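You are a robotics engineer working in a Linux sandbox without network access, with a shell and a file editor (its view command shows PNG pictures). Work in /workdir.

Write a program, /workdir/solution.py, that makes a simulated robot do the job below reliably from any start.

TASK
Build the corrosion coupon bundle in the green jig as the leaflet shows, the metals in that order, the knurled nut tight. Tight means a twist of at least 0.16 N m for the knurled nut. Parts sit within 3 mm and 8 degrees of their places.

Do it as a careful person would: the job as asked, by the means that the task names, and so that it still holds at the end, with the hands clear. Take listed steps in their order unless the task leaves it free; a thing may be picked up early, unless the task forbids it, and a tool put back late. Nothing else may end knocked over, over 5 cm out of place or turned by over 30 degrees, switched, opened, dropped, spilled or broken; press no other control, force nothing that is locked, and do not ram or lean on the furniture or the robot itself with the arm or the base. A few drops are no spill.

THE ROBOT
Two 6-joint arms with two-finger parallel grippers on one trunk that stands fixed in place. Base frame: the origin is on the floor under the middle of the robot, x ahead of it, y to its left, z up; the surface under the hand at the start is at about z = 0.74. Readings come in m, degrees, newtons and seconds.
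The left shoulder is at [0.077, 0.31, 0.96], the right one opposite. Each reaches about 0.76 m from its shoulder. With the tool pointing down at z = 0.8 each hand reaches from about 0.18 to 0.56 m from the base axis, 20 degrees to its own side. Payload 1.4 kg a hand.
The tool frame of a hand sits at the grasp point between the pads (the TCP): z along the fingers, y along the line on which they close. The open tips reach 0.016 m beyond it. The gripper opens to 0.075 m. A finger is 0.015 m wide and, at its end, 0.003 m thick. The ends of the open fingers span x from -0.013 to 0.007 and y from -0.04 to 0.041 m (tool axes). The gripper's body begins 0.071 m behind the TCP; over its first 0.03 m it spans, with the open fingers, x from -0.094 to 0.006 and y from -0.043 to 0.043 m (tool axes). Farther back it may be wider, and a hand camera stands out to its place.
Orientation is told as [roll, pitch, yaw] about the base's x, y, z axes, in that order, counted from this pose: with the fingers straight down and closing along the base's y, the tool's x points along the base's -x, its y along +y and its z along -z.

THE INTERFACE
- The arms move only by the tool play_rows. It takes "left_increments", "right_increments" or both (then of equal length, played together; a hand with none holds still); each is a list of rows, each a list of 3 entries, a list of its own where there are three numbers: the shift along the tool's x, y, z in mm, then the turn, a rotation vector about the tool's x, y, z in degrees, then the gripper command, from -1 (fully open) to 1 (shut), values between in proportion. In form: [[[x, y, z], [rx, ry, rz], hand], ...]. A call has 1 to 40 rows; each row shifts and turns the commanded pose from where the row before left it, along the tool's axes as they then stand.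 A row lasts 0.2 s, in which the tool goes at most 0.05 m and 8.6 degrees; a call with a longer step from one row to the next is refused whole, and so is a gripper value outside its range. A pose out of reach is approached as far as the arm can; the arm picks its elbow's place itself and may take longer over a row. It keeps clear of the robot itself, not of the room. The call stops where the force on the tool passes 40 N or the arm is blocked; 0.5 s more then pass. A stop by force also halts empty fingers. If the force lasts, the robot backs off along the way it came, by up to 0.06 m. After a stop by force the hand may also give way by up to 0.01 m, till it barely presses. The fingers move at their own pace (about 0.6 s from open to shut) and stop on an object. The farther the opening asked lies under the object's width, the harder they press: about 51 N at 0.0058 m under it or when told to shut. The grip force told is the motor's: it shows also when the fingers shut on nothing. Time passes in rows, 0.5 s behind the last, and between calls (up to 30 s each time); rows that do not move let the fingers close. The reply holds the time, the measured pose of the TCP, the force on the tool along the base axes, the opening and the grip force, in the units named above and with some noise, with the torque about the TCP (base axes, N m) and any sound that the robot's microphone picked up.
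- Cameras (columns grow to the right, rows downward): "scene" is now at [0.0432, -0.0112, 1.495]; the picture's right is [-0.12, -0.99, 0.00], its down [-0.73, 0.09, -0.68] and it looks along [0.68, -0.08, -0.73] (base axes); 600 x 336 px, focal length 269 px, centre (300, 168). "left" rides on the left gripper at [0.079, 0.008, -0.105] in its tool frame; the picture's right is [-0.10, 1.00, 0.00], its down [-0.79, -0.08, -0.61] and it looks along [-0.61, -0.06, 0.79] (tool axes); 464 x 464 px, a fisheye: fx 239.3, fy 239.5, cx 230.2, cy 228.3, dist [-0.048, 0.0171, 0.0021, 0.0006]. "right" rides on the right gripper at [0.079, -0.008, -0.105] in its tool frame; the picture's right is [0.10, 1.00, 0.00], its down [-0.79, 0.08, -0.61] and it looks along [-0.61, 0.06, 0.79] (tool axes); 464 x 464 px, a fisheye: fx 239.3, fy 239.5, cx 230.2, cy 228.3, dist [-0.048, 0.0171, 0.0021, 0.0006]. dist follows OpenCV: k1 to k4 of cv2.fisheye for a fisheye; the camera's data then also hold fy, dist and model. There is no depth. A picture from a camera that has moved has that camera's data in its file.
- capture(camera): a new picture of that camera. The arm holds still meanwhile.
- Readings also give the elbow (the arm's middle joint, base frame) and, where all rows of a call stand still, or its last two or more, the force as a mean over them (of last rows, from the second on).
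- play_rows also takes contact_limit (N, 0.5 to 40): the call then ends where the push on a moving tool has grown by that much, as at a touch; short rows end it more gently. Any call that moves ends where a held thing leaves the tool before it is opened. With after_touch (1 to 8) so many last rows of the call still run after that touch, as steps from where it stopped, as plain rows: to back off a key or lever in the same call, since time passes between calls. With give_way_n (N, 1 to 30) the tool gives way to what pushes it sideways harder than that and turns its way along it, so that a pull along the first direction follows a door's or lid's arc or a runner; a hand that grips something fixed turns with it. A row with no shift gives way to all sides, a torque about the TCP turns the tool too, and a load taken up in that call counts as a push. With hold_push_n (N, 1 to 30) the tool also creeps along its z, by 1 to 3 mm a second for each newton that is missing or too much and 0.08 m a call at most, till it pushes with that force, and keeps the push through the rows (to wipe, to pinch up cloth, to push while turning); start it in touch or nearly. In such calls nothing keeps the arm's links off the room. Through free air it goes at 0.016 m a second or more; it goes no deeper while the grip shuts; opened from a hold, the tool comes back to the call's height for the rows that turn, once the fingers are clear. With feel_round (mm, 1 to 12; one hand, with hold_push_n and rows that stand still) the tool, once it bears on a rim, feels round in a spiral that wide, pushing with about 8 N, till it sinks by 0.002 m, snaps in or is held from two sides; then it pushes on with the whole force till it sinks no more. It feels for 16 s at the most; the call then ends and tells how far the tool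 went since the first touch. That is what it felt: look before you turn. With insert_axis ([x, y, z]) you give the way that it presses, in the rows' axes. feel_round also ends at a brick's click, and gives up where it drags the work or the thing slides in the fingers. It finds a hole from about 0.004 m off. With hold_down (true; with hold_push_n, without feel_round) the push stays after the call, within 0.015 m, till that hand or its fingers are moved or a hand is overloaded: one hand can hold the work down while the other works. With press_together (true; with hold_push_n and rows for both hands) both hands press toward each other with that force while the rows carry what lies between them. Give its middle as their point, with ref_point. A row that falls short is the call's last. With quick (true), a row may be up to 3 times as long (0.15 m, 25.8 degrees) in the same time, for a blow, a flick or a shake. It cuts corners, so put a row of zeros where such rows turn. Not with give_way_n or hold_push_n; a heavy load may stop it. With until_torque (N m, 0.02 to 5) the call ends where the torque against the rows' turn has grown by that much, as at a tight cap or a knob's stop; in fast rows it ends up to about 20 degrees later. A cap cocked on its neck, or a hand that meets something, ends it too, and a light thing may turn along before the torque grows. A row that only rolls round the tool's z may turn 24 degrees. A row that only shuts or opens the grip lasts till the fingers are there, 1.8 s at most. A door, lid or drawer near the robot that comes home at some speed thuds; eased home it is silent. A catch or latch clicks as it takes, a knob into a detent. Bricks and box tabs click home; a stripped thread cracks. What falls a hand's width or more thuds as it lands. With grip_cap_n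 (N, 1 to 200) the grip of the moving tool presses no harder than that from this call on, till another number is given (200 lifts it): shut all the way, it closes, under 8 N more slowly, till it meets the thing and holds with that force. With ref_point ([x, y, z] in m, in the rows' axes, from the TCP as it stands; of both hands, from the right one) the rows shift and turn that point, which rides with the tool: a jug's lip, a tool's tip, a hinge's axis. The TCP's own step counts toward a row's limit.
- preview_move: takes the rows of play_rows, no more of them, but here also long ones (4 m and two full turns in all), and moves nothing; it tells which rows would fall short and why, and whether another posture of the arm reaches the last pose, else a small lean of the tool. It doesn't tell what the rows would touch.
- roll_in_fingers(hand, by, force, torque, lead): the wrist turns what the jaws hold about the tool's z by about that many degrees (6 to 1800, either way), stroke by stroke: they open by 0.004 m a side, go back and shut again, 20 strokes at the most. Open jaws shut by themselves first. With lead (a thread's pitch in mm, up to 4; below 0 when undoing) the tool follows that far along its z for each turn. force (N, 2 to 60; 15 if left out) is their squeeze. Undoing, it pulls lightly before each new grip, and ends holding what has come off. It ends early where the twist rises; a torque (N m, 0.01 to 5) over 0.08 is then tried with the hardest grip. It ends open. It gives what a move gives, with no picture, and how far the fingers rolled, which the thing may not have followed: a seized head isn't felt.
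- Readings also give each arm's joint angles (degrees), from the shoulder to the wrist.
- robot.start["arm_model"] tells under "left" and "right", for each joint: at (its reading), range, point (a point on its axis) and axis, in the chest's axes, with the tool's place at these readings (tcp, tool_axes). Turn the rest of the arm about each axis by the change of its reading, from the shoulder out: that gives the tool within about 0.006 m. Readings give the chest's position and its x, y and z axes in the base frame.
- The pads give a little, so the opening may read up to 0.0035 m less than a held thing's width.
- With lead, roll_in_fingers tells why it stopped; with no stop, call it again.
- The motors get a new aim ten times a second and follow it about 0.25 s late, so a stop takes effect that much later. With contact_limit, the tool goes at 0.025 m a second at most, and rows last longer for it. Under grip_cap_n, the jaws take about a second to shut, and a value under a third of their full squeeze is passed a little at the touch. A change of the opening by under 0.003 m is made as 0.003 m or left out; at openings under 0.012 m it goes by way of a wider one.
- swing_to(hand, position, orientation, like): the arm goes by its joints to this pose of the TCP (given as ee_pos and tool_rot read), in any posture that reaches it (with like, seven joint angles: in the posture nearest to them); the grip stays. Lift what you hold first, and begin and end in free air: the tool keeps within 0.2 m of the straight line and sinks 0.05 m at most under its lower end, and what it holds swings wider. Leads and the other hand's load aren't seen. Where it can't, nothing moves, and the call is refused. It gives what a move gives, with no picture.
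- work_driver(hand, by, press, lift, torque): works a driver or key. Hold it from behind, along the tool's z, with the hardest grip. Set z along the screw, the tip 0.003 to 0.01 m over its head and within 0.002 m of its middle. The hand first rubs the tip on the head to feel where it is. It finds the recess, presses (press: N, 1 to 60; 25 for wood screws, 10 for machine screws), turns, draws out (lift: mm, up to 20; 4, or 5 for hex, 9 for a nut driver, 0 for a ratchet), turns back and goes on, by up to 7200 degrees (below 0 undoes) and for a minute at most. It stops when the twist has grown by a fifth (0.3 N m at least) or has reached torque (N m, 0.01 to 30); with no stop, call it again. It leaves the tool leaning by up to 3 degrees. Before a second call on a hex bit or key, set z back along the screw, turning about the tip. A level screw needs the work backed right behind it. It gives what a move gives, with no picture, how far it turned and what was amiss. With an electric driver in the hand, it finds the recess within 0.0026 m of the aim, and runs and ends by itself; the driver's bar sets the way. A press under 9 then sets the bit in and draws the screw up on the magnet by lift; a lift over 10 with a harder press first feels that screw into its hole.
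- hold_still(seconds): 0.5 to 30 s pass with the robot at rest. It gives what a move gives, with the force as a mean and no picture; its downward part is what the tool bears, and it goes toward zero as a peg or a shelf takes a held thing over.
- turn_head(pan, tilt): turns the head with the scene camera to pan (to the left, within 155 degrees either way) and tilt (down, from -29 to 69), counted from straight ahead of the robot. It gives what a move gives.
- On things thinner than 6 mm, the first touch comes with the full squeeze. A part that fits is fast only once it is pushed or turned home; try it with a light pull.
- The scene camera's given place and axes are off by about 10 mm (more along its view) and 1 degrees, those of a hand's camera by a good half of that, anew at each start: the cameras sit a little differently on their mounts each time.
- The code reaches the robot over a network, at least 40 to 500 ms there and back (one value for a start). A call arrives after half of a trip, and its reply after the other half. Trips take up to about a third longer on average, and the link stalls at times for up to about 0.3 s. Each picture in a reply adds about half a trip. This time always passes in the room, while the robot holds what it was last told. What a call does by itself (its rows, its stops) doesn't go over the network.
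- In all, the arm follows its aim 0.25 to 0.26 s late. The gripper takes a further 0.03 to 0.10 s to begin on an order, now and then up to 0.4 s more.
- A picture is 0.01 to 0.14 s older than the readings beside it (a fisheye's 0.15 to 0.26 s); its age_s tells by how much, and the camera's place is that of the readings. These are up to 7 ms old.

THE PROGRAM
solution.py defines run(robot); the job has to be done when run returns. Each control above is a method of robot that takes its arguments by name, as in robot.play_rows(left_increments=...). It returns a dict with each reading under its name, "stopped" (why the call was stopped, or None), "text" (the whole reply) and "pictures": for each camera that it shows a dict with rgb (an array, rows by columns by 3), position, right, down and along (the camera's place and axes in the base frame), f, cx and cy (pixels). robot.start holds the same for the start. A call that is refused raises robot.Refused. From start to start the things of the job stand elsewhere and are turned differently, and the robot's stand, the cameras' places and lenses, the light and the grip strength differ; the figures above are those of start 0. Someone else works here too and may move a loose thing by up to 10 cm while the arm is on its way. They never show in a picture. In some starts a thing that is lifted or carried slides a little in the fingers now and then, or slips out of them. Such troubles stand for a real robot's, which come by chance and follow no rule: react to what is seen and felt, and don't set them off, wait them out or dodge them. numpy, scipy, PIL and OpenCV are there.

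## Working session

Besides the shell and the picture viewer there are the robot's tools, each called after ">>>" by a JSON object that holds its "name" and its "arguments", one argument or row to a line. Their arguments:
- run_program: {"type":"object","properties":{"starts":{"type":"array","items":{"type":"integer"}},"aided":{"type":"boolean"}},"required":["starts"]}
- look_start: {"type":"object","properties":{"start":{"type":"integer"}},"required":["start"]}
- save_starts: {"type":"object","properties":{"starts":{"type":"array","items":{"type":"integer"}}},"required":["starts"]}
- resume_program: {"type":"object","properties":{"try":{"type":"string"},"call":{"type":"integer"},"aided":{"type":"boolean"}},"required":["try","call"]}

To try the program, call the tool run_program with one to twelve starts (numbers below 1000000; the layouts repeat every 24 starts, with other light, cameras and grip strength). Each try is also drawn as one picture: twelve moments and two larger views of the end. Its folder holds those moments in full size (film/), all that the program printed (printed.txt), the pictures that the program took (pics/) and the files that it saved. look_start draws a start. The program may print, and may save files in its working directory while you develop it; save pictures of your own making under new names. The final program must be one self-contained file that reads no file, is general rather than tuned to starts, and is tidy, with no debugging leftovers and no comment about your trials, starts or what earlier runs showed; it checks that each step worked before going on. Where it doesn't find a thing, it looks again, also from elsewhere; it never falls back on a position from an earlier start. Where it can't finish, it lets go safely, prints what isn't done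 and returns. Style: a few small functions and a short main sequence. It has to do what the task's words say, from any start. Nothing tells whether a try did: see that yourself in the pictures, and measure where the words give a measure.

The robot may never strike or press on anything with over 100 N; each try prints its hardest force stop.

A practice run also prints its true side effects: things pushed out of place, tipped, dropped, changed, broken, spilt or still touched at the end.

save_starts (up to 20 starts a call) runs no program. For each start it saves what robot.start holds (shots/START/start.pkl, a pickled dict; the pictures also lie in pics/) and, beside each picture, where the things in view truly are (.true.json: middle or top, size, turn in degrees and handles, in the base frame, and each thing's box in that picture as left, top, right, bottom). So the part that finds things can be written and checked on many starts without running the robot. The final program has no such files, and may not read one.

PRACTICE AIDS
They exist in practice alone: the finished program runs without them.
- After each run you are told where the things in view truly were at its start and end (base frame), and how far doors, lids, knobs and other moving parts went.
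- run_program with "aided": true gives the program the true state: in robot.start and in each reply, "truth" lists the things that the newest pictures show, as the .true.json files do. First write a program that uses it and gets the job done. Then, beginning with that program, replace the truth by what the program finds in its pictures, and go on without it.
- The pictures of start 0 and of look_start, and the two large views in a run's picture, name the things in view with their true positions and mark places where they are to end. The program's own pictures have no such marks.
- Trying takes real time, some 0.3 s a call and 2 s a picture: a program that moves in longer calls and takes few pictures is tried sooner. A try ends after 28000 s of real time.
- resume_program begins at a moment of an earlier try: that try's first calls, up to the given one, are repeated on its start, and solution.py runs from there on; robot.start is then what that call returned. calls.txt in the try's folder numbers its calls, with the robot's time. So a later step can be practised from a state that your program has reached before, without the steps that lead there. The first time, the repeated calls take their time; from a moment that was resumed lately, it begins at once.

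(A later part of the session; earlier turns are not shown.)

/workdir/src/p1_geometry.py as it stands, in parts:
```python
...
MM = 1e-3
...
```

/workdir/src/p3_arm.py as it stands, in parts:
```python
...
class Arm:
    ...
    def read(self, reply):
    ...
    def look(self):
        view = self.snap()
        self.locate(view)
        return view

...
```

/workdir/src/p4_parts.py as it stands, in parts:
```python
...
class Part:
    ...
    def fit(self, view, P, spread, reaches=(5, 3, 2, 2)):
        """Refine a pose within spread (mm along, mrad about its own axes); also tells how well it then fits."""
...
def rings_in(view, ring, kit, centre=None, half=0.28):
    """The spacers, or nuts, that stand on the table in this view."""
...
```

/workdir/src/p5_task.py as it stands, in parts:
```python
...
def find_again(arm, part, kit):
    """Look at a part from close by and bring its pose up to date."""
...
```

```bash
cd /workdir && cat src/p5_task.py src/dev.py
```

```text
# ---------------------------------------------------------------- finding things

ORDER = ["copper", "lead", "brass", "iron", "aluminium"]
LOOKOUTS = [(0.43, 0.11, 0.17, -15, 0), (0.55, 0.10, 0.17, -15, 27), (0.57, 0.36, 0.17, 5, 25), (0.43, 0.42, 0.17, 10, 0)]


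class Mislaid(Exception):
    """A part is not where it was thought to be."""


def find_kit(robot, arms, kit):
    """Find the jig and racks with the head camera and make theirs the frame of both arms."""
    picture = robot.start["pictures"]["scene"]
    for pan in (0, -25, 25, None):
        view = View(picture)
        view.T[2, 3] -= TABLE_Z
        found = kit_in_scene(view, kit)
        if found is not None:
            for arm in arms:
                arm.chain.frame = inv(found) @ arm.chain.frame
            return
        if pan is not None:
            robot.turn_head(pan=pan, tilt=55)
            picture = robot.capture(camera="scene")["pictures"]["scene"]
    raise Trouble("the jig was not found")


def take_stock(view, kit):
    """Add the spacers and the nut in this view to the known loose parts."""
    for part in rings_in(view, Spacer, kit) + rings_in(view, Nut, kit):
        if all(np.linalg.norm((part.P - known.P)[:2, 3]) > 12 * MM for known in kit.loose):
            note("stock", part.name, part.P[:3, 3] / MM)  #DEV
            kit.loose.append(part)


def survey(arms, kit, lookouts=LOOKOUTS):
    views = []
    for arm in arms:
        for lookout in lookouts:
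            use(arm, arms).move(arm.over_table(*lookout))
            views.append(arm.look())
            take_stock(views[-1], kit)
    return views


def name_coupons(views):
    """Tell the metals on the pegs apart by their colours against the white rack."""
    colours = []
    for peg in COUPON_PEGS:
        metal = peg + np.array([(x, y, 3) for x in (-18, -10, 10, 18) for y in (-7, 0, 7)]) * MM
        rack = peg + np.array([(x, y, -10) for x in (-15, 0, 15) for y in (-29, 29)]) * MM
        colours.append(np.median([np.subtract(*(np.median(np.log(view.sample(view.pixels(spots)) + 10), 0) for spots in (metal, rack)))
                                  for view in views if view.shows(view.pixels(metal)).all()], 0))
    red, green, blue = np.transpose(colours)
    note("colours", (red - green) * 100, (green - blue) * 100, green * 100)  #DEV
    left, coupons = list(range(5)), {}
    for name, mark in (("copper", red - green), ("brass", green - blue), ("iron", -green), ("lead", -green), ("aluminium", green)):
        best = max(left, key=lambda k: mark[k])
        left.remove(best)
        coupons[name] = Plate(COUPON_PEGS[best], name + " coupon")
    return coupons


def find_again(arm, part, kit):
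    """Look at a part from close by and bring its pose up to date."""
    view, before = arm.look(), part.P
    if isinstance(part, Ring):
        near = rings_in(view, type(part), kit, part.P[:3, 3], 0.1)
        near = [ring for ring in near if np.linalg.norm((ring.P - part.P)[:2, 3]) < 15 * MM]
        if not near:
            raise Mislaid
        part.P = part.fit(view, near[0].P, (2, 2, 1.5, 1, 1, 1), (2, 2))[0]
    else:
        P, share = part.fit(view, part.P, (1.5, 1.5, 0.3, 3, 3, 40))
        if share < 0.45:
            raise Mislaid
        part.P = P if isinstance(part, Plate) else before


# ---------------------------------------------------------------- planning a grasp

TIP = np.array([6.5, 0, 14.6]) * MM
FINGER_ROOM = 5 * MM
STEEPEST = 33 * DEG


def yaw_of(P):
    return np.arctan2(P[1, 0], P[0, 0])


def grasp(part, place, yaw, lean):
    """The tool's pose for holding a part that is at this place."""
    R = tool_axes(yaw, lean)
    tips = max(part.tips, -place[2]) if part.tips else 0
    behind = (5 if tips else 5 - lean / (10 * DEG)) * MM
    return pose(R, place + UP * tips - heading(yaw) * behind - R @ TIP)


def room(kit, part, T, spare=FINGER_ROOM):
    """How far the opened hand at T stays from everything but this part."""
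    points = apply(T, hand_points(part.span + 2 * spare))
    behind = points[np.linalg.norm(points - T[:3, 3], axis=1) > 0.05]
    return min(kit.clearance(points, [part]), behind[:, 2].min() + 4 * MM)


def best_grasp(arm, kit, part, place, yaws, lean, over=0.0):
    """Of these headings the one that suits the arm best, with its cost; the cost is infinite if none does."""
    best = (np.inf, None)
    offs = sorted((abs(wrap(yaw - arm.bearing(place))), wrap(yaw)) for yaw in yaws)
    for off, yaw in offs:
        cost = 0.08 * off / DEG
        T = grasp(part, place, yaw, lean)
        if cost < best[0] and off < 115 * DEG and arm.reaches(shifted(T, UP * over)):
            free = room(kit, part, T)
            best = min(best, (cost + 5 * max(0, 6 - free / MM) + (np.inf if free < 0 else 0), yaw), key=lambda b: b[0])
    return best


def headings(part):
    if isinstance(part, Plate):
        return yaw_of(part.P) + np.array([-0.5, 0.5]) * np.pi
    return np.arange(-180, 180, 15) * DEG


def plan_to_jig(arms, kit, part):
    """The best way for one arm to take a part and hold it over the jig: cost, arm, lean and the two headings."""
    best = (np.inf,)
    for lean in np.arange(6 * DEG, STEEPEST + 0.01, 3 * DEG):
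        for arm in arms:
            if lean / DEG > best[0]:
                continue
            cost, yaw = best_grasp(arm, kit, part, part.P[:3, 3], headings(part), lean)
            if cost < np.inf:
                yaws = {Plate: [0], Rod: yaw - yaw_of(part.P) + np.arange(6) * np.pi / 3}.get(type(part), headings(part))
                more, end_yaw = best_grasp(arm, kit, part, mouth(part) + UP * 0.003, yaws, lean, 0.015)
                best = min(best, (lean / DEG + cost + more, arm, lean, yaw, end_yaw), key=lambda b: b[0])
    return best


def plan_to_middle(arms, kit, part):
    """The best way to take a part to a free place that both arms reach: cost, arm, lean, heading and that place."""
    grid = [apply(arms[0].chain.frame, [x, y, TABLE_Z]) * [1, 1, 0] for x in (0.36, 0.33, 0.39) for y in np.arange(-0.12, 0.13, 0.03)]
    middle = grid[4]
    place = max(grid, key=lambda p: min(kit.clearance(p + [[0, 0, 0.005], [-0.06, 0, 0.03]], [part]), 0.06) - 0.1 * np.linalg.norm(p - middle))
    best = (np.inf,)
    for lean in np.arange(6 * DEG, 53 * DEG, 3 * DEG):
        for arm in arms:
            if lean / DEG < best[0]:
                cost, yaw = best_grasp(arm, kit, part, part.P[:3, 3], headings(part), lean)
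                best = min(best, (lean / DEG + cost, arm, lean, yaw, place), key=lambda b: b[0])
    return best


# ---------------------------------------------------------------- handling

def use(arm, arms):
    """Send the other arm home, out of this one's way."""
    for other in arms:
        if other is not arm and np.abs(other.q - other.home).max() > 5 * DEG:
            other.move(other.pose_at(other.home))
    return arm


def touch_down(arm, most=0.012):
    """Lower the hand in small steps till something bears it."""
    limit = np.clip(arm.resting_push, 1, 3) + 3
    for _ in range(int(most / 0.002)):
        if arm.push > limit:
            break
        arm.shift(-UP * 0.002, 0.002)
    return arm.push > limit


def pick_up(arm, kit, part, yaw, lean):
    def target():
        return grasp(part, part.P[:3, 3], yaw_of(part.P) + turned if isinstance(part, Plate) else yaw, lean)

    turned = np.pi / 2 * np.sign(wrap(yaw - yaw_of(part.P)))
    arm.opening = part.span + 2 * FINGER_ROOM
    arm.move(shifted(target(), UP * 0.05))
    find_again(arm, part, kit)
    over = UP * (min(part.height - part.tips, 0.013) + 0.003)
    for _ in range(4):
        arm.settle(shifted(target(), over))
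        find_again(arm, part, kit)
        note("hover", gap(arm.T, shifted(target(), over)) / MM)  #DEV
        if np.linalg.norm((arm.T - target())[:2, 3]) < 2 * MM:
            break
    arm.resting_push = arm.push
    arm.shift(target()[:3, 3] - arm.T[:3, 3], 0.003)
    on_table = part.P[2, 3] < 8 * MM and not isinstance(part, Rod)
    if on_table:
        touch_down(arm)
    arm.set_opening(0)
    note("gripped", arm.width / MM, arm.push, apply(arm.T, TIP) / MM, part.P[:3, 3] / MM, lean / DEG)  #DEV
    if abs(arm.width + 1.2 * MM - part.span) > 2.5 * MM:
        arm.set_opening(part.span + 2 * FINGER_ROOM)
        arm.shift(UP * 0.04)
        raise Mislaid
    view = arm.look()
    note("tip", apply(arm.T, TIP) / MM)  #DEV
    P = part.P.copy()
    if isinstance(part, Ring):
        P[:3, :3] = turn(UP * yaw)
    if on_table:
        P[2, 3] = apply(arm.T, TIP)[2]
    arm.grip = inv(arm.T) @ P
    arm.grip[1, 3] = 0
    arm.held = part
    check_hold(arm, view, 0.1 if isinstance(part, Rod) else 1)
    kit.loose.remove(part)
    kit.pegs = [peg for peg in kit.pegs if np.linalg.norm(peg - part.P[:3, 3]) > 0.01]
    arm.shift(UP * 0.025)


def check_hold(arm, view, play=1.0):
    """Measure how the part lies in the fingers; returns its pose."""
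    part = arm.held
    if abs(arm.width + 1.2 * MM - part.span) > 2.5 * MM:
        raise Mislaid
    P, share = part.fit(view, arm.T @ arm.grip, np.array([1.5, 1.5, 0.1, 10, 10, 40]) * play)
    arm.grip = inv(arm.T) @ P
    return P


def let_go(arm, spare=FINGER_ROOM):
    part, arm.held = arm.held, None
    part.P = arm.T @ arm.grip
    arm.set_opening(part.span + 2 * spare)


def put_down(arm, kit, place, lean):
    """Lay the held part on the table, to be taken up again with the fingers heading straight ahead."""
    part = arm.held
    T = grasp(part, place, 0.0, lean)
    arm.move(shifted(T, UP * 0.03))
    arm.look()
    arm.settle(shifted(T, UP * 0.006))
    arm.resting_push = arm.push
    touch_down(arm, 0.02)
    let_go(arm)
    part.P = pose(turn(UP * yaw_of(part.P)), part.P[:3, 3] * [1, 1, 0])
    kit.loose.append(part)
    arm.shift(UP * 0.025)


def mouth(part):
    """Where a part's origin is as it begins to enter the pocket or to go over the rod."""
    return UP * (JIG_TOP if isinstance(part, Rod) else ROD_TOP)


def enter(arm, kit, yaw, depth):
    """Bring the held part into the pocket or onto the rod, at least this deep."""
    part, aim = arm.held, mouth(arm.held)
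    turned = yaw + yaw_of(arm.T @ arm.grip) - yaw_of(arm.T @ pose(tool_axes(0, 0)))
    period = {Rod: np.pi / 3, Plate: np.pi}.get(type(part))
    if period:
        turned -= wrap(turned - np.pi / 2 * isinstance(part, Plate), period)

    def hand_for(place):
        return pose(turn(UP * turned), place) @ inv(arm.grip)

    arm.move(hand_for(aim + UP * 0.022), CRUISE + max(0, part.tips - 0.02))
    view = arm.look()
    check_hold(arm, view)
    if not isinstance(part, Rod):
        aim = RodTip(aim).fit(view, pose(None, aim), (1.5, 1.5, 0.1, 10, 10, 1), (4, 2, 2))[0][:3, 3]
    for attempt in range(8):
        for _ in range(3):
            arm.settle(hand_for(aim + UP * 0.003))
            P = check_hold(arm, arm.look())
            note("over", (P[:3, 3] - aim) / MM, turn_of(P[:3, :3] @ turn(-UP * turned)) / MM)  #DEV
            if np.linalg.norm(P[:2, 3] - aim[:2]) < 0.8 * MM:
                break
        arm.resting_push = arm.push
        arm.shift(aim - UP * 0.002 - P[:3, 3], 0.002)
        blocked = touch_down(arm, depth)
        P = arm.T @ arm.grip
        note("entered", attempt, blocked, (P[:3, 3] - aim) / MM, arm.push)  #DEV
        if aim[2] - P[2, 3] > depth - 2 * MM:
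            return
        note("blocked", (check_hold(arm, arm.look())[:3, 3] - aim) / MM)  #DEV
    raise Trouble(f"the {part.name} would not go in")


def build_in(arm, kit, yaw):
    """Put the held part in its place in the bundle."""
    part = arm.held
    seat = POCKET_FLOOR if isinstance(part, Rod) else JIG_TOP + sum(below.height for below in kit.built[1:])
    enter(arm, kit, yaw, 0.006)
    T, down = arm.T, (arm.T @ arm.grip)[2, 3] - seat - 2 * MM
    stack, kit.built = kit.built, kit.built[1:]
    drops = np.arange(0, down, 0.002)
    tight = [drop for drop in drops if kit.clearance(apply(shifted(T, -UP * drop), hand_points(part.span + 6 * MM))) < 2 * MM]
    kit.built = stack
    down = min(tight + [down])
    note("lowering", down / MM, ((T @ arm.grip)[2, 3] - seat - down) / MM)  #DEV
    arm.shift(-UP * max(down, 0.0005), 0.004, contact_limit=8)
    note("lowered", (arm.T @ arm.grip)[:3, 3] / MM, seat / MM, arm.push)  #DEV
    let_go(arm, 3 * MM)
    arm.shift(UP * (ROD_TOP + 0.012 - apply(arm.T, TIP)[2]), 0.012, rest=2)
    view = arm.look()
    part.P, share = part.fit(view, pose(turn(UP * yaw_of(part.P)), UP * seat), (1, 1, 0.3, 5, 5, 50))
    note("SEATED", part.name, round(share, 2))  #DEV
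    kit.built.append(part)


def fetch(arms, kit, choose):
    """Take up the part, of those that choose offers, that is easiest to bring to the jig."""
    for _ in range(6):
        plans = [(plan_to_jig(arms, kit, part), part) for part in choose()]
        if not plans:
            raise Trouble("a part was not found")
        plan, part = min(plans, key=lambda plan: plan[0][0])
        try:
            if plan[0] < np.inf:
                cost, arm, lean, yaw, end_yaw = plan
                note("PLAN", part.name, part.P[:3, 3] / MM, arm.side, round(cost), np.degrees([lean, yaw, end_yaw]))  #DEV
                pick_up(use(arm, arms), kit, part, yaw, lean)
                return arm, end_yaw
            cost, arm, lean, yaw, place = plan_to_middle(arms, kit, part)
            note("FERRY", part.name, part.P[:3, 3] / MM, arm.side, round(cost), np.degrees([lean, yaw]), place / MM)  #DEV
            pick_up(use(arm, arms), kit, part, yaw, lean)
            put_down(arm, kit, place, lean)
        except Mislaid:
            raise Trouble("mislaid")
    raise Trouble("a part could not be taken up")


def prepare(robot, arms, kit):
    for arm in arms:
        arm.move(arm.pose_at(arm.home))
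    find_kit(robot, arms, kit)
    for arm in arms:
        for reach in (0.26, 0.3, 0.22):
            arm.move(arm.over_table(reach, 0.32, 0.13, 20, 0), 0.13)
            if arm.calibrate():
                break
        else:
            raise Trouble(f"the {arm.side} camera does not show the fingers")
    return name_coupons(survey(arms, kit))


def run(robot):
    kit = Kit()
    arms = [Arm(robot, side, kit) for side in ("left", "right")]
    coupons = prepare(robot, arms, kit)
    ends = [Plate(peg, "end plate") for peg in END_PLATE_PEGS]
    rod = Rod(ROD_STAND)
    kit.loose += [rod] + ends + list(coupons.values())
    steps = [rod, ends[0], Spacer] + [step for metal in ORDER for step in (coupons[metal], Spacer)] + [ends[1]]
    for step in steps:
        checkpoint(arms, kit, steps, step)  #DEV
        arm, yaw = fetch(arms, kit, lambda: [part for part in kit.loose if step in (part, type(part))])
        build_in(arm, kit, yaw)
    checkpoint(arms, kit, steps, None)  #DEV


import pickle, os, sys, time, traceback
np.set_printoptions(precision=1, suppress=True, linewidth=200)
LOG, KEPT, NOTES = [], [], []


def note(*a):
    NOTES.append(f"[{len(LOG) - 1}] " + " ".join(str(x) for x in a))
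    if os.environ.get("ECHO"):
        print(NOTES[-1])


def keep(arm, view, outline=None):
    n = len(LOG) - 1
    if arm is None:
        if KEPT: KEPT[-1]["outlines"].append(view.pixels(outline[:, 0]))
        return
    if not KEPT or KEPT[-1]["n"] != n:
        KEPT.append(dict(n=n, side=arm.side, q=arm.q.copy(), width=arm.width, mount=arm.mount.copy(), outlines=[], frame=arm.chain.frame))
    KEPT[-1].update(T=view.T.copy(), free=np.packbits(view.free))
    if outline is not None:
        KEPT[-1]["outlines"].append(view.pixels(outline[:, 0]))


class Recorder:
    def __init__(s, robot):
        s.robot, s.start, s.Refused = robot, robot.start, robot.Refused
        LOG.append(("start", {}, robot.start))

    def __getattr__(s, name):
        def call(**k):
            r = getattr(s.robot, name)(**k)
            LOG.append((name, k, r))
            return r
        return call


def dump():
    pickle.dump((LOG, KEPT), open("log.pkl", "wb"))
    open("notes.txt", "w").write("\n".join(NOTES) + "\n")


def recorded(f):
    def run(robot):
        t = time.time()
        try:
            f(Recorder(robot))
        except Exception:
            note(traceback.format_exc())
            print(traceback.format_exc()[-900:])
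        finally:
            dump()
            print("calls", len(LOG), "real s", round(time.time() - t), "cpu", round(time.process_time()))
    return run


def freeze(o, seen):
    if isinstance(o, (Arm, Chain, Errors, Kit, Part)):
        if id(o) not in seen:
            seen[id(o)] = None
            seen[id(o)] = (type(o).__name__, {k: freeze(v, seen) for k, v in o.__dict__.items() if k not in ("robot", "reply")})
        return {"__ref": id(o)}
    if isinstance(o, type): return {"__type": o.__name__}
    if isinstance(o, list): return [freeze(x, seen) for x in o]
    return o


def checkpoint(*state):
    seen = {}
    root = freeze(list(state), seen)
    pickle.dump((root, seen), open(f"cp_{len(LOG) - 1}.pkl", "wb"))
    note("CHECKPOINT", round([l for l in LOG if "t" in l[2]][-1][2]["t"]))
    open("notes.txt", "w").write("\n".join(NOTES) + "\n")


def restore(path, robot):
    root, seen = pickle.load(open(path, "rb"))
    objs = {k: object.__new__(globals()[v[0]]) for k, v in seen.items()}
    def thaw(o):
        if isinstance(o, dict) and "__ref" in o: return objs[o["__ref"]]
        if isinstance(o, dict) and "__type" in o: return globals()[o["__type"]]
        if isinstance(o, list): return [thaw(x) for x in o]
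        return o
    for k, v in seen.items():
        objs[k].__dict__.update({n: thaw(x) for n, x in v[1].items()})
        if isinstance(objs[k], Arm): objs[k].robot = robot
    return thaw(root)
```

```bash
cd /workdir && cat runs/012_start0/notes.txt | tail -80; cat show.py lib.py build.py; python show.py 12 80,82 2 2
```

```text
[36] gripped 4.8 3.5 [   2.2 -126.1   74.8] [   6. -125.    3.] 14.999999999999998
[37] locate 0 0.92 [-0.1  0.1 -0.2  0.5 -1.3  0.6] [1.4 1.5 1.5] [0.1 0.1 0.1]
[37] tip [   2.2 -126.    74.6]
[37] fit tie rod 0.78 [ 0.   0.1  0.  -0.3 -0.1 -0. ]
[40] locate 0 0.85 [-0.3 -1.3 -1.1 -0.9 -3.8 -1.4] [3.3 3.8 4.1] [0.3 0.1 0.1]
[40] fit tie rod 0.92 [-0.1 -0.1 -0.  -2.2  2.  -8.4]
[42] locate 0 0.87 [ 0.7 -1.6 -0.6 -0.3 -4.7 -3.5] [1.7 1.8 1.8] [0.2 0.1 0.1]
[42] fit tie rod 0.88 [-0.  -0.1 -0.  -0.8  0.5  1.7]
[42] over [-3.4 -2.  -0.1] [-7.8 12.2 -1.9]
[44] locate 0 0.86 [-0.  -0.2 -0.4 -0.1 -1.9  0.2] [1.3 1.3 1.3] [0.2 0.1 0.1]
[44] fit tie rod 0.82 [-0.1 -0.1 -0.  -3.9 -0.2 -9.5]
[44] over [1.1 0.1 1.1] [ -6.5  -4.7 -11.7]
[46] locate 0 0.84 [-0.3 -0.1 -0.3 -0.7 -3.5 -0.2] [1.3 1.3 1.3] [0.2 0.1 0.1]
[46] fit tie rod 0.86 [  0.   -0.   -0.    1.    2.  -14.2]
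[46] over [ 0.3 -0.1  0.5] [  3.4  -0.3 -14.6]
[50] entered 0 False [ 0.1 -0.3 -5.9] 1.0
[50] lowering 4.0535906197595954 2.0
[51] lowered [-0.2 -0.3 11.2] 8.0 1.5
[54] locate 0 0.87 [-0.4  0.5 -0.6  0.3  1.8  0.9] [1.6 1.7 1.8] [0.3 0.1 0.1]
[54] fit tie rod 0.81 [ 0.2  0.2 -0.  -1.1 -0.3  1.6]
[54] SEATED tie rod 0.81
[54] CHECKPOINT 102
[54] PLAN end plate [   6. -185.   24.] right 27 [18. 90.  0.]
[56] locate 0 0.91 [-0.9 -0.3  1.2  2.5 -8.9 -2. ] [5.7 6.4 6.6] [0.2 0.1 0.1]
[56] fit end plate 0.88 [-0.1  0.3 -0.1 -1.9  0.1 -0.6]
[58] locate 0 0.93 [ 0.  -0.1  0.4  0.2 -1.1  0.5] [2.2 2.2 2.2] [0.1 0.1 0.1]
[58] fit end plate 0.93 [-0.   0.2 -0.2 -0.4  0.2 -0.5]
[58] hover [ 0.1  1.1 -2.4 -6.6 -2.2  0.6]
[60] gripped 49.599999999999994 5.3 [   6.6 -189.5   20.6] [   5.9 -184.5   23.7] 18.0
[61] locate 0 0.94 [-0.2  1.  -0.3 -0.5 -1.1  0.9] [1.3 1.3 1.3] [0.1 0.1 0.1]
[61] tip [   6.4 -188.8   20.3]
[61] fit end plate 0.93 [ 0.2  0.1  0.  -0.1 -1.3  5.1]
[64] locate 0 0.85 [ 0.4 -0.3  0.4  0.5  1.7  0.7] [3.  3.5 3.8] [0.3 0.1 0.1]
[64] fit end plate 0.93 [-0.5 -0.1 -0.  -4.2 -0.3  2.4]
[64] fit rod tip 1.0 [ 0.   0.2 -0.  -1.3 -0.3 -0. ]
[66] locate 0 0.82 [-0.3  0.5  0.   1.  -3.   1.1] [1.7 1.8 1.9] [0.2 0.1 0.1]
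[66] fit end plate 0.97 [ 0.3  0.   0.  -2.   0.  -0.5]
[66] over [ 2.2  1.7 -0.1] [ 0.4 -8.1 -4.5]
[68] locate 0 0.81 [-0.3 -0.5 -0.5 -0.2 -1.  -0.6] [1.3 1.3 1.4] [0.2 0.1 0.1]
[68] fit end plate 0.95 [ 0.1  0.   0.  -1.1 -0.2 -0.5]
[68] over [-2.1 -0.7  0. ] [-7.9 10.7 -2. ]
[70] locate 0 0.79 [-0.3 -0.1 -0.5 -1.6  0.5 -0.3] [1.3 1.3 1.4] [0.2 0.1 0.1]
[70] fit end plate 0.98 [-0.6 -0.   0.  -0.5  0.2  1.5]
[70] over [-2.7 -0.7  0.3] [ 1.4 10.8  2.3]
[74] entered 0 False [ 0.9  1.  -4.1] 1.0
[74] lowering 74.0 3.9269247207666806
[75] lowered [ 0.6  0.3 24.8] 20.0 2.0
[78] locate 0 0.85 [-0.8  1.5 -0.9 -2.   0.9  3.7] [2.  2.2 2.4] [0.3 0.1 0.1]
[78] fit end plate 0.79 [ -0.4   0.5   0.1   0.1   0.8 -11.6]
[78] SEATED end plate 0.79
[78] CHECKPOINT 148
[78] PLAN spacer [ -60.4 -329.9   -0. ] right 18 [ 18. -15.  30.]
[80] locate 0 0.88 [ 0.7  0.8  0.9  2.8 -1.7 -0.7] [4.9 4.5 4.6] [0.6 0.2 0.6]
[80] fit spacer 0.95 [ 0.2  0.2  0.   0.  -0.  -0. ]
[80] fit spacer 0.97 [-0.1  0.   0.1  0.  -0.  -0. ]
[82] locate 0 0.85 [0.1 0.9 0.6 2.8 0.3 3.3] [2.4 2.1 2.3] [0.7 0.2 0.5]
[82] Traceback (most recent call last):
  File "solution.py", line 1106, in fetch
    pick_up(use(arm, arms), kit, part, yaw, lean)
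    ~~~~~~~^^^^^^^^^^^^^^^^^^^^^^^^^^^^^^^^^^^^^^
  File "solution.py", line 972, in pick_up
    find_again(arm, part, kit)
    ~~~~~~~~~~^^^^^^^^^^^^^^^^
  File "solution.py", line 858, in find_again
    raise Mislaid
<run_path>.Mislaid

During handling of the above exception, another exception occurred:

Traceback (most recent call last):
  File "solution.py", line 1191, in run
    f(Recorder(robot))
    ~^^^^^^^^^^^^^^^^^
  File "solution.py", line 1141, in run
    arm, yaw = fetch(arms, kit, lambda: [part for part in kit.loose if step in (part, type(part))])
               ~~~~~^^^^^^^^^^^^^^^^^^^^^^^^^^^^^^^^^^^^^^^^^^^^^^^^^^^^^^^^^^^^^^^^^^^^^^^^^^^^^^^
  File "solution.py", line 1113, in fetch
    raise Trouble("mislaid")
<run_path>.Trouble: mislaid

from lib import *
import sys
# show.py run first:last [cols scale box]
log,kept=load(*[int(x) for x in sys.argv[1].split('_')])
sel=sys.argv[2]
if ':' in sel:
    a,b=[int(x) for x in sel.split(':')]; ks=[k for k in kept if a<=k['n']<=b]
else: ks=[k for k in kept if k['n'] in [int(x) for x in sel.split(',')]]
cols=int(sys.argv[3]) if len(sys.argv)>3 else 4
sc=float(sys.argv[4]) if len(sys.argv)>4 else 1
box=[int(x) for x in sys.argv[5].split(',')] if len(sys.argv)>5 else (0,0,464,340)
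raw=os.environ.get('RAW')
sheet([render(kept_view(log,k),[] if raw else k['outlines'],box,sc,str(k['n'])+k['side'][0],mask=bool(os.environ.get('MASK')),gamma=float(os.environ.get('G',1))) for k in ks],cols)
import glob,pickle
exec(compile(''.join(open(f).read() for f in sorted(glob.glob('/workdir/src/p*.py')))+open('/workdir/src/dev.py').read(),'solution.py','exec'))
def load(run,start="*"):
    return pickle.load(open(glob.glob(f'/workdir/runs/{run:03d}_start{start}/log.pkl')[0],'rb'))
def kept_view(log,k):
    v=View(log[k['n']][2]['pictures'][k['side']]); v.bare=v.free.copy(); v.T=k['T']; v.free=np.unpackbits(k['free']).reshape(v.free.shape); return v
def render(v,outlines=(),box=(0,0,464,464),sc=1,text='',mask=False,gamma=1):
    im=(255*(v.rgb[...,::-1]/255)**gamma).astype(np.uint8).copy()
    if mask: im[v.free==0]=im[v.free==0]//2+np.array([60,0,0],np.uint8)
    M=np.array([[sc,0,-box[0]*sc],[0,sc,-box[1]*sc]],float)
    im=cv2.warpAffine(im,M,(int((box[2]-box[0])*sc),int((box[3]-box[1])*sc)),flags=cv2.INTER_CUBIC)
    for i,o in enumerate(outlines):
        for p in o:
            if np.abs(p).max()<3000: cv2.circle(im,tuple(int(x) for x in (p-box[:2])*sc*16),int(10+2*sc),[(0,0,255),(0,255,255),(255,0,255),(255,255,0)][i%4],-1,cv2.LINE_AA,4)
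    cv2.putText(im,text,(4,14),0,0.5,(0,255,255),1)
    return im
def sheet(ims,cols,out='/workdir/v/a.png'):
    ims=list(ims)
    while len(ims)%cols: ims.append(ims[0]*0)
    cv2.imwrite(out,np.vstack([np.hstack(ims[i:i+cols]) for i in range(0,len(ims),cols)]))
import sys,glob,re
# build.py final | build.py dev [extra.py]
parts=''.join(open(f).read() for f in sorted(glob.glob('/workdir/src/p*.py')))
if sys.argv[1]=='final':
    parts=''.join(l for l in parts.splitlines(True) if '#DEV' not in l)
else:
    parts+=open('/workdir/src/dev.py').read()+''.join(open(f).read() for f in sys.argv[2:])+'\nrun = recorded(run)\n'
open('/workdir/solution.py','w').write(parts)
compile(parts,'solution.py','exec'); print(len(parts.splitlines()),'lines')
```

View /workdir/v/a.png

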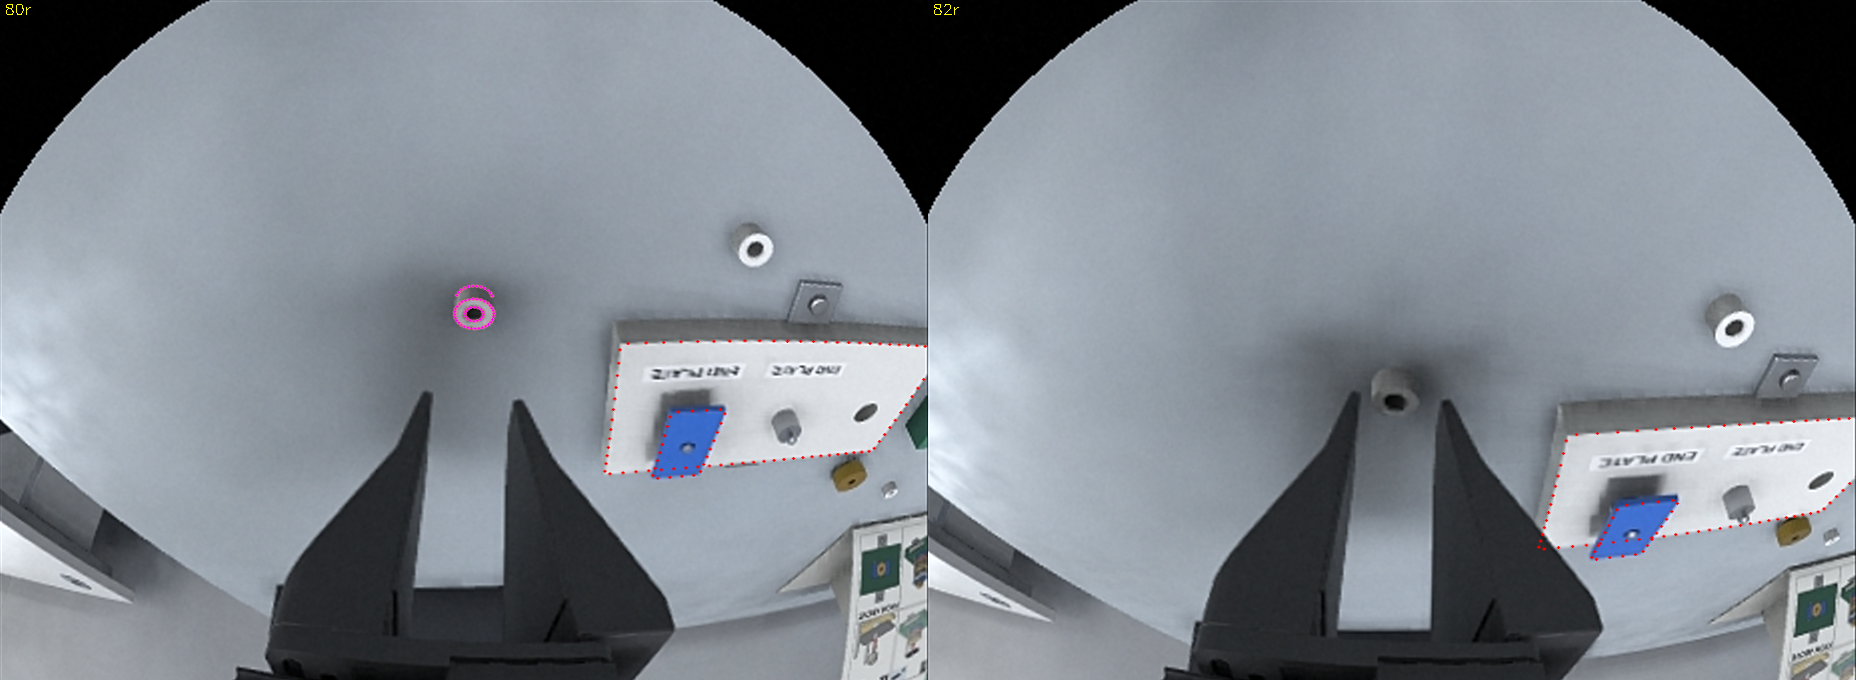

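```bash
cd /workdir && python - <<'E'
import re
s=open('src/p5_task.py').read()
a=s.index('def find_again'); b=s.index('# ---------------------------------------------------------------- planning a grasp')
s=s[:a]+'''def find_again(arm, part, kit):
    """Look at a part from close by and bring its pose up to date."""
    view, guesses = arm.look(), [part.P]
    if isinstance(part, Ring):
        guesses += [ring.P for ring in rings_in(view, type(part), kit, part.P[:3, 3], 0.1)
                    if np.linalg.norm((ring.P - part.P)[:2, 3]) < 15 * MM]
    spread = (2, 2, 1.5, 1, 1, 1) if isinstance(part, Ring) else (1.5, 1.5, 0.3, 3, 3, 40)
    P, share = max((part.fit(view, guess, spread) for guess in guesses), key=lambda fit: fit[1])
    if share < 0.45:
        raise Mislaid
    if not isinstance(part, Rod):
        part.P = P


'''+s[b:]
open('src/p5_task.py','w').write(s)
E
python build.py dev
```

```text
1231 lines
```

>>> {"name": "run_program", "arguments": {
  "starts": [0,3,8,1]
}}

```text
start 0: the program ran to its end; ended at 282 s after 131 calls; force stops 0; side effects: none; picture: runs/013_start0/film.png
truly, at the start (base frame, m): tie rod middle [0.511, -0.175, 0.79], turned -90.0 degrees; end plate middle [0.511, -0.235, 0.766], turned 0.0 degrees; copper coupon middle [0.511, 0.185, 0.766], turned 0.0 degrees; spacer middle [0.444, -0.38, 0.744], turned -129.0 degrees; lead coupon middle [0.511, 0.069, 0.766], turned 0.0 degrees; spacer middle [0.42, -0.276, 0.744], turned -74.0 degrees; brass coupon middle [0.511, 0.301, 0.766], turned 0.0 degrees; iron coupon middle [0.511, 0.127, 0.766], turned 0.0 degrees; spacer middle [0.409, -0.002, 0.744], turned -167.0 degrees; aluminium coupon middle [0.511, 0.243, 0.766], turned 0.0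 degrees; end plate middle [0.511, -0.293, 0.766], turned 0.0 degrees; knurled nut middle [0.591, -0.136, 0.746], turned -152.0 degrees
truly, at the end (base frame, m): tie rod middle [0.505, -0.05, 0.795], turned -90.0 degrees; end plate middle [0.505, -0.05, 0.762], turned -90.0 degrees; spacer middle [0.599, -0.458, 0.744], turned -124.0 degrees; copper coupon middle [0.505, -0.051, 0.773], turned 90.0 degrees; lead coupon middle [0.511, 0.069, 0.766], turned 0.0 degrees; spacer middle [0.396, -0.232, 0.744], turned -72.0 degrees; brass coupon middle [0.511, 0.301, 0.766], turned 0.0 degrees; spacer middle [0.676, 0.159, 0.744], turned -156.0 degrees; iron coupon middle [0.511, 0.127, 0.766], turned 0.0 degrees; spacer middle [0.409, -0.002, 0.744], turned -167.0 degrees; aluminium coupon middle [0.511, 0.243, 0.766], turned 0.0 degrees; spacer middle [0.632, -0.058, 0.744], turned 57.0 degrees; end plate middle [0.511, -0.293, 0.766], turned 0.0 degrees; knurled nut middle [0.591, -0.136, 0.746], turned -152.0 degrees
Traceback (most recent call last):
  File "solution.py", line 1104, in fetch
    pick_up(use(arm, arms), kit, part, yaw, lean)
    ~~~~~~~^^^^^^^^^^^^^^^^^^^^^^^^^^^^^^^^^^^^^^
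  File "solution.py", line 966, in pick_up
    find_again(arm, part, kit)
    ~~~~~~~~~~^^^^^^^^^^^^^^^^
  File "solution.py", line 860, in find_again
    raise Mislaid
<run_path>.Mislaid

During handling of the above exception, another exception occurred:

Traceback (most recent call last):
  File "solution.py", line 1189, in run
    f(Recorder(robot))
    ~^^^^^^^^^^^^^^^^^
  File "solution.py", line 1139, in run
    arm, yaw = fetch(arms, kit, lambda: [part for part in kit.loose if step in (part, type(part))])
               ~~~~~^^^^^^^^^^^^^^^^^^^^^^^^^^^^^^^^^^^^^^^^^^^^^^^^^^^^^^^^^^^^^^^^^^^^^^^^^^^^^^^
  File "solution.py", line 1111, in fetch
    raise Trouble("mislaid")
<run_path>.Trouble: mislaid

calls 132 real s 235 cpu 35

start 3: the program ran to its end; ended at 749 s after 389 calls; force stops 0; side effects: none; picture: runs/013_start3/film.png
truly, at the start (base frame, m): tie rod middle [0.511, -0.075, 0.79], turned -90.0 degrees; end plate middle [0.511, -0.135, 0.766], turned 0.0 degrees; copper coupon middle [0.511, 0.285, 0.766], turned 0.0 degrees; spacer middle [0.463, 0.112, 0.744], turned -14.0 degrees; lead coupon middle [0.511, 0.169, 0.766], turned 0.0 degrees; spacer middle [0.365, -0.243, 0.744], turned -146.0 degrees; brass coupon middle [0.511, 0.401, 0.766], turned 0.0 degrees; spacer middle [0.415, 0.022, 0.744], turned 67.0 degrees; iron coupon middle [0.511, 0.227, 0.766], turned 0.0 degrees; spacer middle [0.363, 0.063, 0.744], turned 147.0 degrees; aluminium coupon middle [0.511, 0.343, 0.766], turned 0.0 degrees; spacer middle [0.39, 0.235, 0.744], turned 154.0 degrees; end plate middle [0.511, -0.193, 0.766], turned 0.0 degrees; knurled nut middle [0.3, -0.19, 0.746], turned -98.0 degrees
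truly, at the end (base frame, m): tie rod middle [0.505, 0.05, 0.795], turned -90.0 degrees; end plate middle [0.505, 0.05, 0.762], turned -91.0 degrees; copper coupon middle [0.505, 0.05, 0.773], turned 89.0 degrees; spacer middle [0.505, 0.05, 0.823], turned 16.0 degrees; lead coupon middle [0.505, 0.05, 0.784], turned 88.0 degrees; brass coupon middle [0.505, 0.05, 0.795], turned -92.0 degrees; iron coupon middle [0.505, 0.05, 0.806], turned 89.0 degrees; aluminium coupon middle [0.505, 0.05, 0.817], turned -91.0 degrees; end plate middle [0.505, 0.051, 0.828], turned -88.0 degrees; knurled nut middle [0.3, -0.19, 0.746], turned -98.0 degrees; leaflet middle [0.791, 0.242, 0.873], turned -102.0 degrees
calls 390 real s 929 cpu 71

start 8: the program ran to its end; ended at 860 s after 480 calls; force stops 0; side effects: none; picture: runs/013_start8/film.png
truly, at the start (base frame, m): tie rod middle [0.511, -0.275, 0.79], turned -90.0 degrees; end plate middle [0.511, -0.335, 0.766], turned 0.0 degrees; spacer middle [0.438, -0.217, 0.744], turned 75.0 degrees; copper coupon middle [0.511, 0.085, 0.766], turned 0.0 degrees; spacer middle [0.398, -0.221, 0.744], turned 120.0 degrees; lead coupon middle [0.511, -0.031, 0.766], turned 0.0 degrees; brass coupon middle [0.511, 0.201, 0.766], turned 0.0 degrees; iron coupon middle [0.511, 0.027, 0.766], turned 0.0 degrees; aluminium coupon middle [0.511, 0.143, 0.766], turned 0.0 degrees; end plate middle [0.511, -0.393, 0.766], turned 0.0 degrees; knurled nut middle [0.47, -0.595, 0.746], turned -3.0 degrees
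truly, at the end (base frame, m): tie rod middle [0.505, -0.15, 0.795], turned -90.0 degrees; end plate middle [0.505, -0.15, 0.762], turned 89.0 degrees; copper coupon middle [0.505, -0.149, 0.773], turned 89.0 degrees; lead coupon middle [0.505, -0.149, 0.784], turned -91.0 degrees; brass coupon middle [0.505, -0.149, 0.795], turned 89.0 degrees; spacer middle [0.505, -0.15, 0.8], turned 25.0 degrees; iron coupon middle [0.505, -0.15, 0.806], turned -89.0 degrees; spacer middle [0.505, -0.15, 0.811], turned 5.0 degrees; aluminium coupon middle [0.505, -0.15, 0.817], turned 90.0 degrees; end plate middle [0.505, -0.149, 0.828], turned 90.0 degrees; knurled nut middle [0.47, -0.595, 0.746], turned -3.0 degrees; leaflet middle [0.832, 0.119, 0.873], turned -95.0 degrees
calls 481 real s 926 cpu 104

start 1: the program ran to its end; ended at 599 s after 332 calls; force stops 0; side effects: cb iron is still touched; picture: runs/013_start1/film.png
truly, at the start (base frame, m): tie rod middle [0.511, -0.125, 0.79], turned -90.0 degrees; end plate middle [0.511, -0.185, 0.766], turned 0.0 degrees; copper coupon middle [0.511, 0.235, 0.766], turned 0.0 degrees; spacer middle [0.521, -0.468, 0.744], turned 165.0 degrees; lead coupon middle [0.511, 0.119, 0.766], turned 0.0 degrees; spacer middle [0.427, -0.085, 0.744], turned 135.0 degrees; brass coupon middle [0.511, 0.351, 0.766], turned 0.0 degrees; iron coupon middle [0.511, 0.177, 0.766], turned 0.0 degrees; spacer middle [0.41, 0.012, 0.744], turned 55.0 degrees; aluminium coupon middle [0.511, 0.293, 0.766], turned 0.0 degrees; end plate middle [0.511, -0.243, 0.766], turned 0.0 degrees; knurled nut middle [0.398, -0.284, 0.746], turned -117.0 degrees
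truly, at the end (base frame, m): tie rod middle [0.507, -0.001, 0.795], turned -90.0 degrees; end plate middle [0.505, 0.0, 0.762], turned -91.0 degrees; spacer middle [0.635, -0.073, 0.744], turned -125.0 degrees; copper coupon middle [0.506, 0.0, 0.773], turned 88.0 degrees; lead coupon middle [0.506, -0.001, 0.784], turned 88.0 degrees; brass coupon middle [0.507, -0.001, 0.795], turned -93.0 degrees; spacer middle [0.507, -0.001, 0.801], turned 47.0 degrees; iron coupon middle [0.508, 0.003, 0.844], turned 90.0 degrees; aluminium coupon middle [0.511, 0.293, 0.766], turned 0.0 degrees; spacer middle [0.633, 0.008, 0.744], turned 66.0 degrees; end plate middle [0.511, -0.243, 0.766], turned 0.0 degrees; knurled nut middle [0.398, -0.284, 0.746], turned -117.0 degrees
Traceback (most recent call last):
  File "solution.py", line 1189, in run
    f(Recorder(robot))
    ~^^^^^^^^^^^^^^^^^
  File "solution.py", line 1140, in run
    build_in(arm, kit, yaw)
    ~~~~~~~~^^^^^^^^^^^^^^^
  File "solution.py", line 1075, in build_in
    enter(arm, kit, yaw, 0.006)
    ~~~~~^^^^^^^^^^^^^^^^^^^^^^
  File "solution.py", line 1068, in enter
    raise Trouble(f"the {part.name} would not go in")
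<run_path>.Trouble: the iron coupon would not go in

calls 333 real s 671 cpu 73
```

```bash
cd /workdir && grep -v "locate\|fit " runs/013_start1/notes.txt | cut -c1-170 | head -150
```

```text
[7] mount 0.99 [ 9.9 -4.8  0.2 -7.  -2.7 -0.7]
[12] mount 1.0 [ 5.1 -4.8 -5.7  2.5 -5.9 -4.9]
[15] stock spacer [-94.5  11.8   0. ]
[15] stock spacer [-77.3 -85.7   0. ]
[15] stock spacer [ 88.8 329.9   0. ]
[17] stock spacer [127.8   7.3   0. ]
[24] stock spacer [129.1 -73.   -0. ]
[24] stock knurled nut [-107.  -283.8   -0. ]
[28] stock spacer [  16.9 -468.9   -0. ]
[30] colours [-3.1  2.3 40.7 -1.2  8.2] [-8.3 -7.1 46.  -1.4 52. ] [ -44.7 -121.2  -41.8    1.5  -12.9]
[30] CHECKPOINT 59
[30] PLAN tie rod [   6. -125.    3.] right 20 [18. 15. 15.]
[34] hover [-0.3 -2.1 -2.   2.4 -0.4 -6.1]
[36] hover [-0.4  0.3 -0.  -2.6 -0.2  0.6]
[38] gripped 4.6 2.8 [   2.5 -126.4   74. ] [   6. -125.    3.] 18.0
[39] tip [   2.  -125.8   74.2]
[44] over [-0.8 -2.4  0.4] [-4.   3.3 15.8]
[46] over [2.  2.  6.8] [ 6.8 -7.9 -7.3]
[48] over [-0.1 -0.5  0.3] [ -5.9  -3.5 -11.7]
[52] entered 0 False [-0.1 -0.6 -7.2] -0.2
[52] lowering 2.7573052004710945 2.0
[53] lowered [-0.3 -0.4 11.3] 8.0 0.0
[56] SEATED tie rod 0.92
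[56] CHECKPOINT 97
[56] PLAN end plate [   6. -185.   24.] right 27 [18. 90.  0.]
[60] hover [-0.2  1.  -1.2 -0.5 -0.9 -8.2]
[62] gripped 49.9 3.8 [   6.3 -189.7   21.2] [   5.8 -184.4   23.6] 18.0
[63] tip [   6.4 -188.7   21.3]
[68] over [ 0.1  1.6 -0.4] [-0.5  6.3 -4.1]
[70] over [-0.8 -0.1 -0.4] [-4.8 -2.6  3.8]
[74] entered 0 False [ 0.6 -0.4 -5.5] 0.9
[74] lowering 72.0 4.48936414430319
[75] lowered [ 1.1 -1.2 27.5] 20.0 2.2
[78] SEATED end plate 0.84
[78] CHECKPOINT 136
[78] PLAN spacer [-77.3 -85.7   0. ] right 18 [18. 30. 30.]
[82] hover [  2.6   2.7  -2.9   4.5 -10.1  -7.4]
[84] hover [-1.4 -0.4  0.7  1.5  4.5  1.9]
[86] gripped 12.5 8.3 [-80.7 -87.3   0.1] [-76.8 -85.3  -0.1] 18.0
[87] tip [-80.4 -86.8   0.7]
[92] over [-0.8  3.8  1.2] [-0.9 -1.2  0.7]
[94] over [-1.  -0.1 -1. ] [-5.5  5.1 -4.5]
[96] over [-0.5 -0.1  1.8] [-6.2  2.3 -1.3]
[100] entered 0 False [-0.4 -0.9 -7.5] 0.0
[100] lowering 56.0 15.534105042510925
[101] lowered [ 0.9 -0.4 43.2] 23.0 1.0
[104] SEATED spacer 0.87
[104] CHECKPOINT 192
[104] PLAN copper coupon [  6. 235.  24.] left 30 [ 21. -90.   0.]
[109] hover [  2.5   0.7   0.4   4.2 -10.    0.3]
[111] hover [-0.3  0.8 -0.3 -3.5 -1.2 -1.6]
[113] gripped 49.599999999999994 4.8 [  6.2 238.6  21. ] [  6.1 234.2  23.4] 20.999999999999996
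[114] tip [  6.1 238.9  20.9]
[119] over [ 2.6  4.  -0.4] [3.8 1.4 5.6]
[121] over [-1.9  1.3  0.2] [ 9.7 12.3  0.3]
[123] over [-1.3  1.2 -0.2] [ 4.9  8.7 -3.2]
[127] entered 0 False [ 1.8 -1.2 -1.4] 1.0
[128] blocked [ 1.9 -1.6 -0.2]
[130] over [0.7 0.2 3.5] [-0.9 -1.5 -0.9]
[134] entered 1 False [ 1.   0.1 -5.2] 0.2
[134] lowering 63.8214684459021 2.0000000000000018
[135] lowered [ 1.8  0.  34.9] 31.0 1.3
[138] SEATED copper coupon 0.67
[138] CHECKPOINT 250
[138] PLAN spacer [  16.9 -468.9   -0. ] right 19 [ 18. -15.  30.]
[143] hover [ 0.4  6.2 -3.6  9.1 -6.3  0.8]
[145] hover [-0.  -0.1 -0.2 -1.4 -3.4 -3.1]
[149] gripped 13.0 8.3 [  10.2 -472.3   -0.5] [  14.3 -472.8    0.4] 18.0
[150] tip [  10.2 -472.3   -0.5]
[155] over [-0.9  1.9 -0.7] [-4.   4.3 -8. ]
[157] over [-1.4  0.2  2.9] [-4.   3.6  4.1]
[159] over [1.5 0.8 6.6] [ 5.5 -5.2 -1. ]
[163] entered 0 False [ -1.8  -1.4 -11.6] -1.5
[163] lowering 38.0 18.392666345787532
[164] lowered [ 0.1 -0.9 56.8] 34.0 1.3
[167] SEATED spacer 0.7
[167] CHECKPOINT 314
[167] PLAN lead coupon [  6. 119.  24.] left 29 [ 21. -90.   0.]
[172] hover [ 1.5  3.1 -0.2  0.8 -6.7  6.3]
[174] hover [ 1.2 -1.4 -0.7 -1.2  1.4  8.7]
[176] gripped 49.599999999999994 2.9 [  6.7 123.9  21.5] [  5.9 118.9  24. ] 20.999999999999996
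[177] tip [  6.4 123.4  21.4]
[182] over [-1.6  1.2  0.4] [ 2.9 17.2 -3. ]
[184] over [-0.7  0.8 -0.5] [8.2 5.3 2.2]
[186] over [0.1 0.3 3. ] [-0.6  5.3 -2.5]
[190] entered 0 False [ 0.2 -0.5 -6. ] -0.2
[190] lowering 51.97487108895297 2.0000000000000018
[191] lowered [ 1.3 -0.9 47. ] 41.99999999999999 1.2
[194] SEATED lead coupon 0.57
[194] CHECKPOINT 364
[194] PLAN spacer [-94.5  11.8   0. ] right 19 [18. 45. 30.]
[199] hover [ 1.4  1.   2.3  3.2 -6.6 -2. ]
[201] gripped 12.8 6.8 [-97.4  10.9   0.8] [-94.6  13.   -0.3] 18.0
[202] tip [-97.4  11.1   1. ]
[207] over [-1.1  0.7 -0.9] [-7.1  3.8 -3.9]
[209] over [-0.6  1.2  3.5] [-1.6  0.8  0.2]
[211] over [-0.6 -0.2  2.5] [ 0.7  2.8 -4.7]
[215] entered 0 False [ 0.4  0.3 -4.5] 1.3
[215] lowering 50.50358265181702 2.0000000000000018
[216] lowered [ 0.8 -0.  50.2] 45.0 1.3
[219] SEATED spacer 0.8
[219] CHECKPOINT 421
[219] PLAN brass coupon [  6. 351.  24.] left 30 [21. 90.  0.]
[224] hover [ 1.1  1.8  0.9 -1.7 -9.3  6.5]
[226] hover [ 0.5 -1.1  1.2 -3.5  0.  -4.3]
[228] gripped 49.599999999999994 3.4 [  6.3 347.2  20.7] [  6.  352.   23.1] 20.999999999999996
[229] tip [  6.4 347.1  20.5]
[234] over [ 0.7  2.3 -0.7] [8.8 2.3 2.5]
[236] over [-0.5  0.4  5.8] [1.2 2.8 1.1]
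[240] entered 0 False [ 0.  -0.6 -6.1] 1.1
[240] lowering 40.854056361197976 2.0000000000000018
[241] lowered [ 1.5  1.2 54.9] 53.00000000000001 2.1
[244] SEATED brass coupon 0.67
[244] CHECKPOINT 467
[244] PLAN spacer [ 88.8 329.9   0. ] left 22 [ 21.   0. -30.]
[248] hover [ 1.9 -0.3  0.5 -0.7 -4.3  3.3]
[250] gripped 12.8 7.1 [ 84.8 330.3   0.6] [ 88.  330.4   0.6] 20.999999999999996
[251] tip [ 85.2 329.9   1.3]
[256] over [1.4 3.3 2. ] [9.  6.3 1.1]
[258] over [-0.3  0.5  0.6] [ 3.5 13.1  3.5]
[262] entered 0 False [-0.1 -0.6 -5.9] 0.6
[262] lowering 38.0 2.1200720712687344
[263] lowered [-0.4  0.1 60.6] 56.00000000000001 0.9
[266] SEATED spacer 0.8
[266] CHECKPOINT 512
[266] PLAN iron coupon [  6. 177.  24.] left 30 [ 21. -90.   0.]
[270] hover [ 0.3  0.1 -1.2 -5.4 -0.2  0.8]
[272] gripped 49.599999999999994 5.3 [  5.9 180.6  21.3] [  5.9 175.6  23.6] 20.999999999999996
[273] tip [  5.9 180.6  21.4]
[278] over [-0.   1.6  0.6] [2.  9.8 3.9]
[280] over [-1.3 -0.6  0.8] [ 0.6  4.  -0.4]
[282] over [-0.9 -3.1  2.7] [ 6.1 -0.8 -1.6]
[285] entered 0 True [ 4.  -2.7 -2.2] 4.7
[286] blocked [ 3.1 -6.4 -1.2]
[288] over [0.9 1.6 4.4] [ 1.2 -6.   1.5]
[290] over [ 1.1 -0.4  5.7] [-2.7 -4.7 -2.7]
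[292] over [ 1.2 -0.4  5.7] [-4.8 -3.5  2.4]
[293] entered 1 True [ 3.2 -1.3 -0.9] 5.5
[294] blocked [ 3.6 -1.1 -0.4]
[296] over [-0.8  0.5  2.7] [-2.2  4.9 -5.3]
[298] over [ 0.1 -0.7  3.5] [-2.1 -2.   4.2]
[300] entered 2 True [ 4.6 -1.1 -1. ] 6.5
[301] blocked [ 4.2 -1.8 -0.6]
[303] over [0.3 1.  2.9] [ 0.4 -2.2  3.6]
[305] over [0.  0.2 3.4] [-2.5  3.2 -3.6]
[307] entered 3 True [ 5.1 -2.5 -1.5] 9.0
[308] blocked [ 5.1 -2.9 -0.6]
[310] over [-0.6 -0.2  2.1] [-0.5  3.3  0.9]
[312] entered 4 True [ 4.3 -2.4 -0.6] 7.7
[313] blocked [ 3.5 -1.9 -0.9]
```

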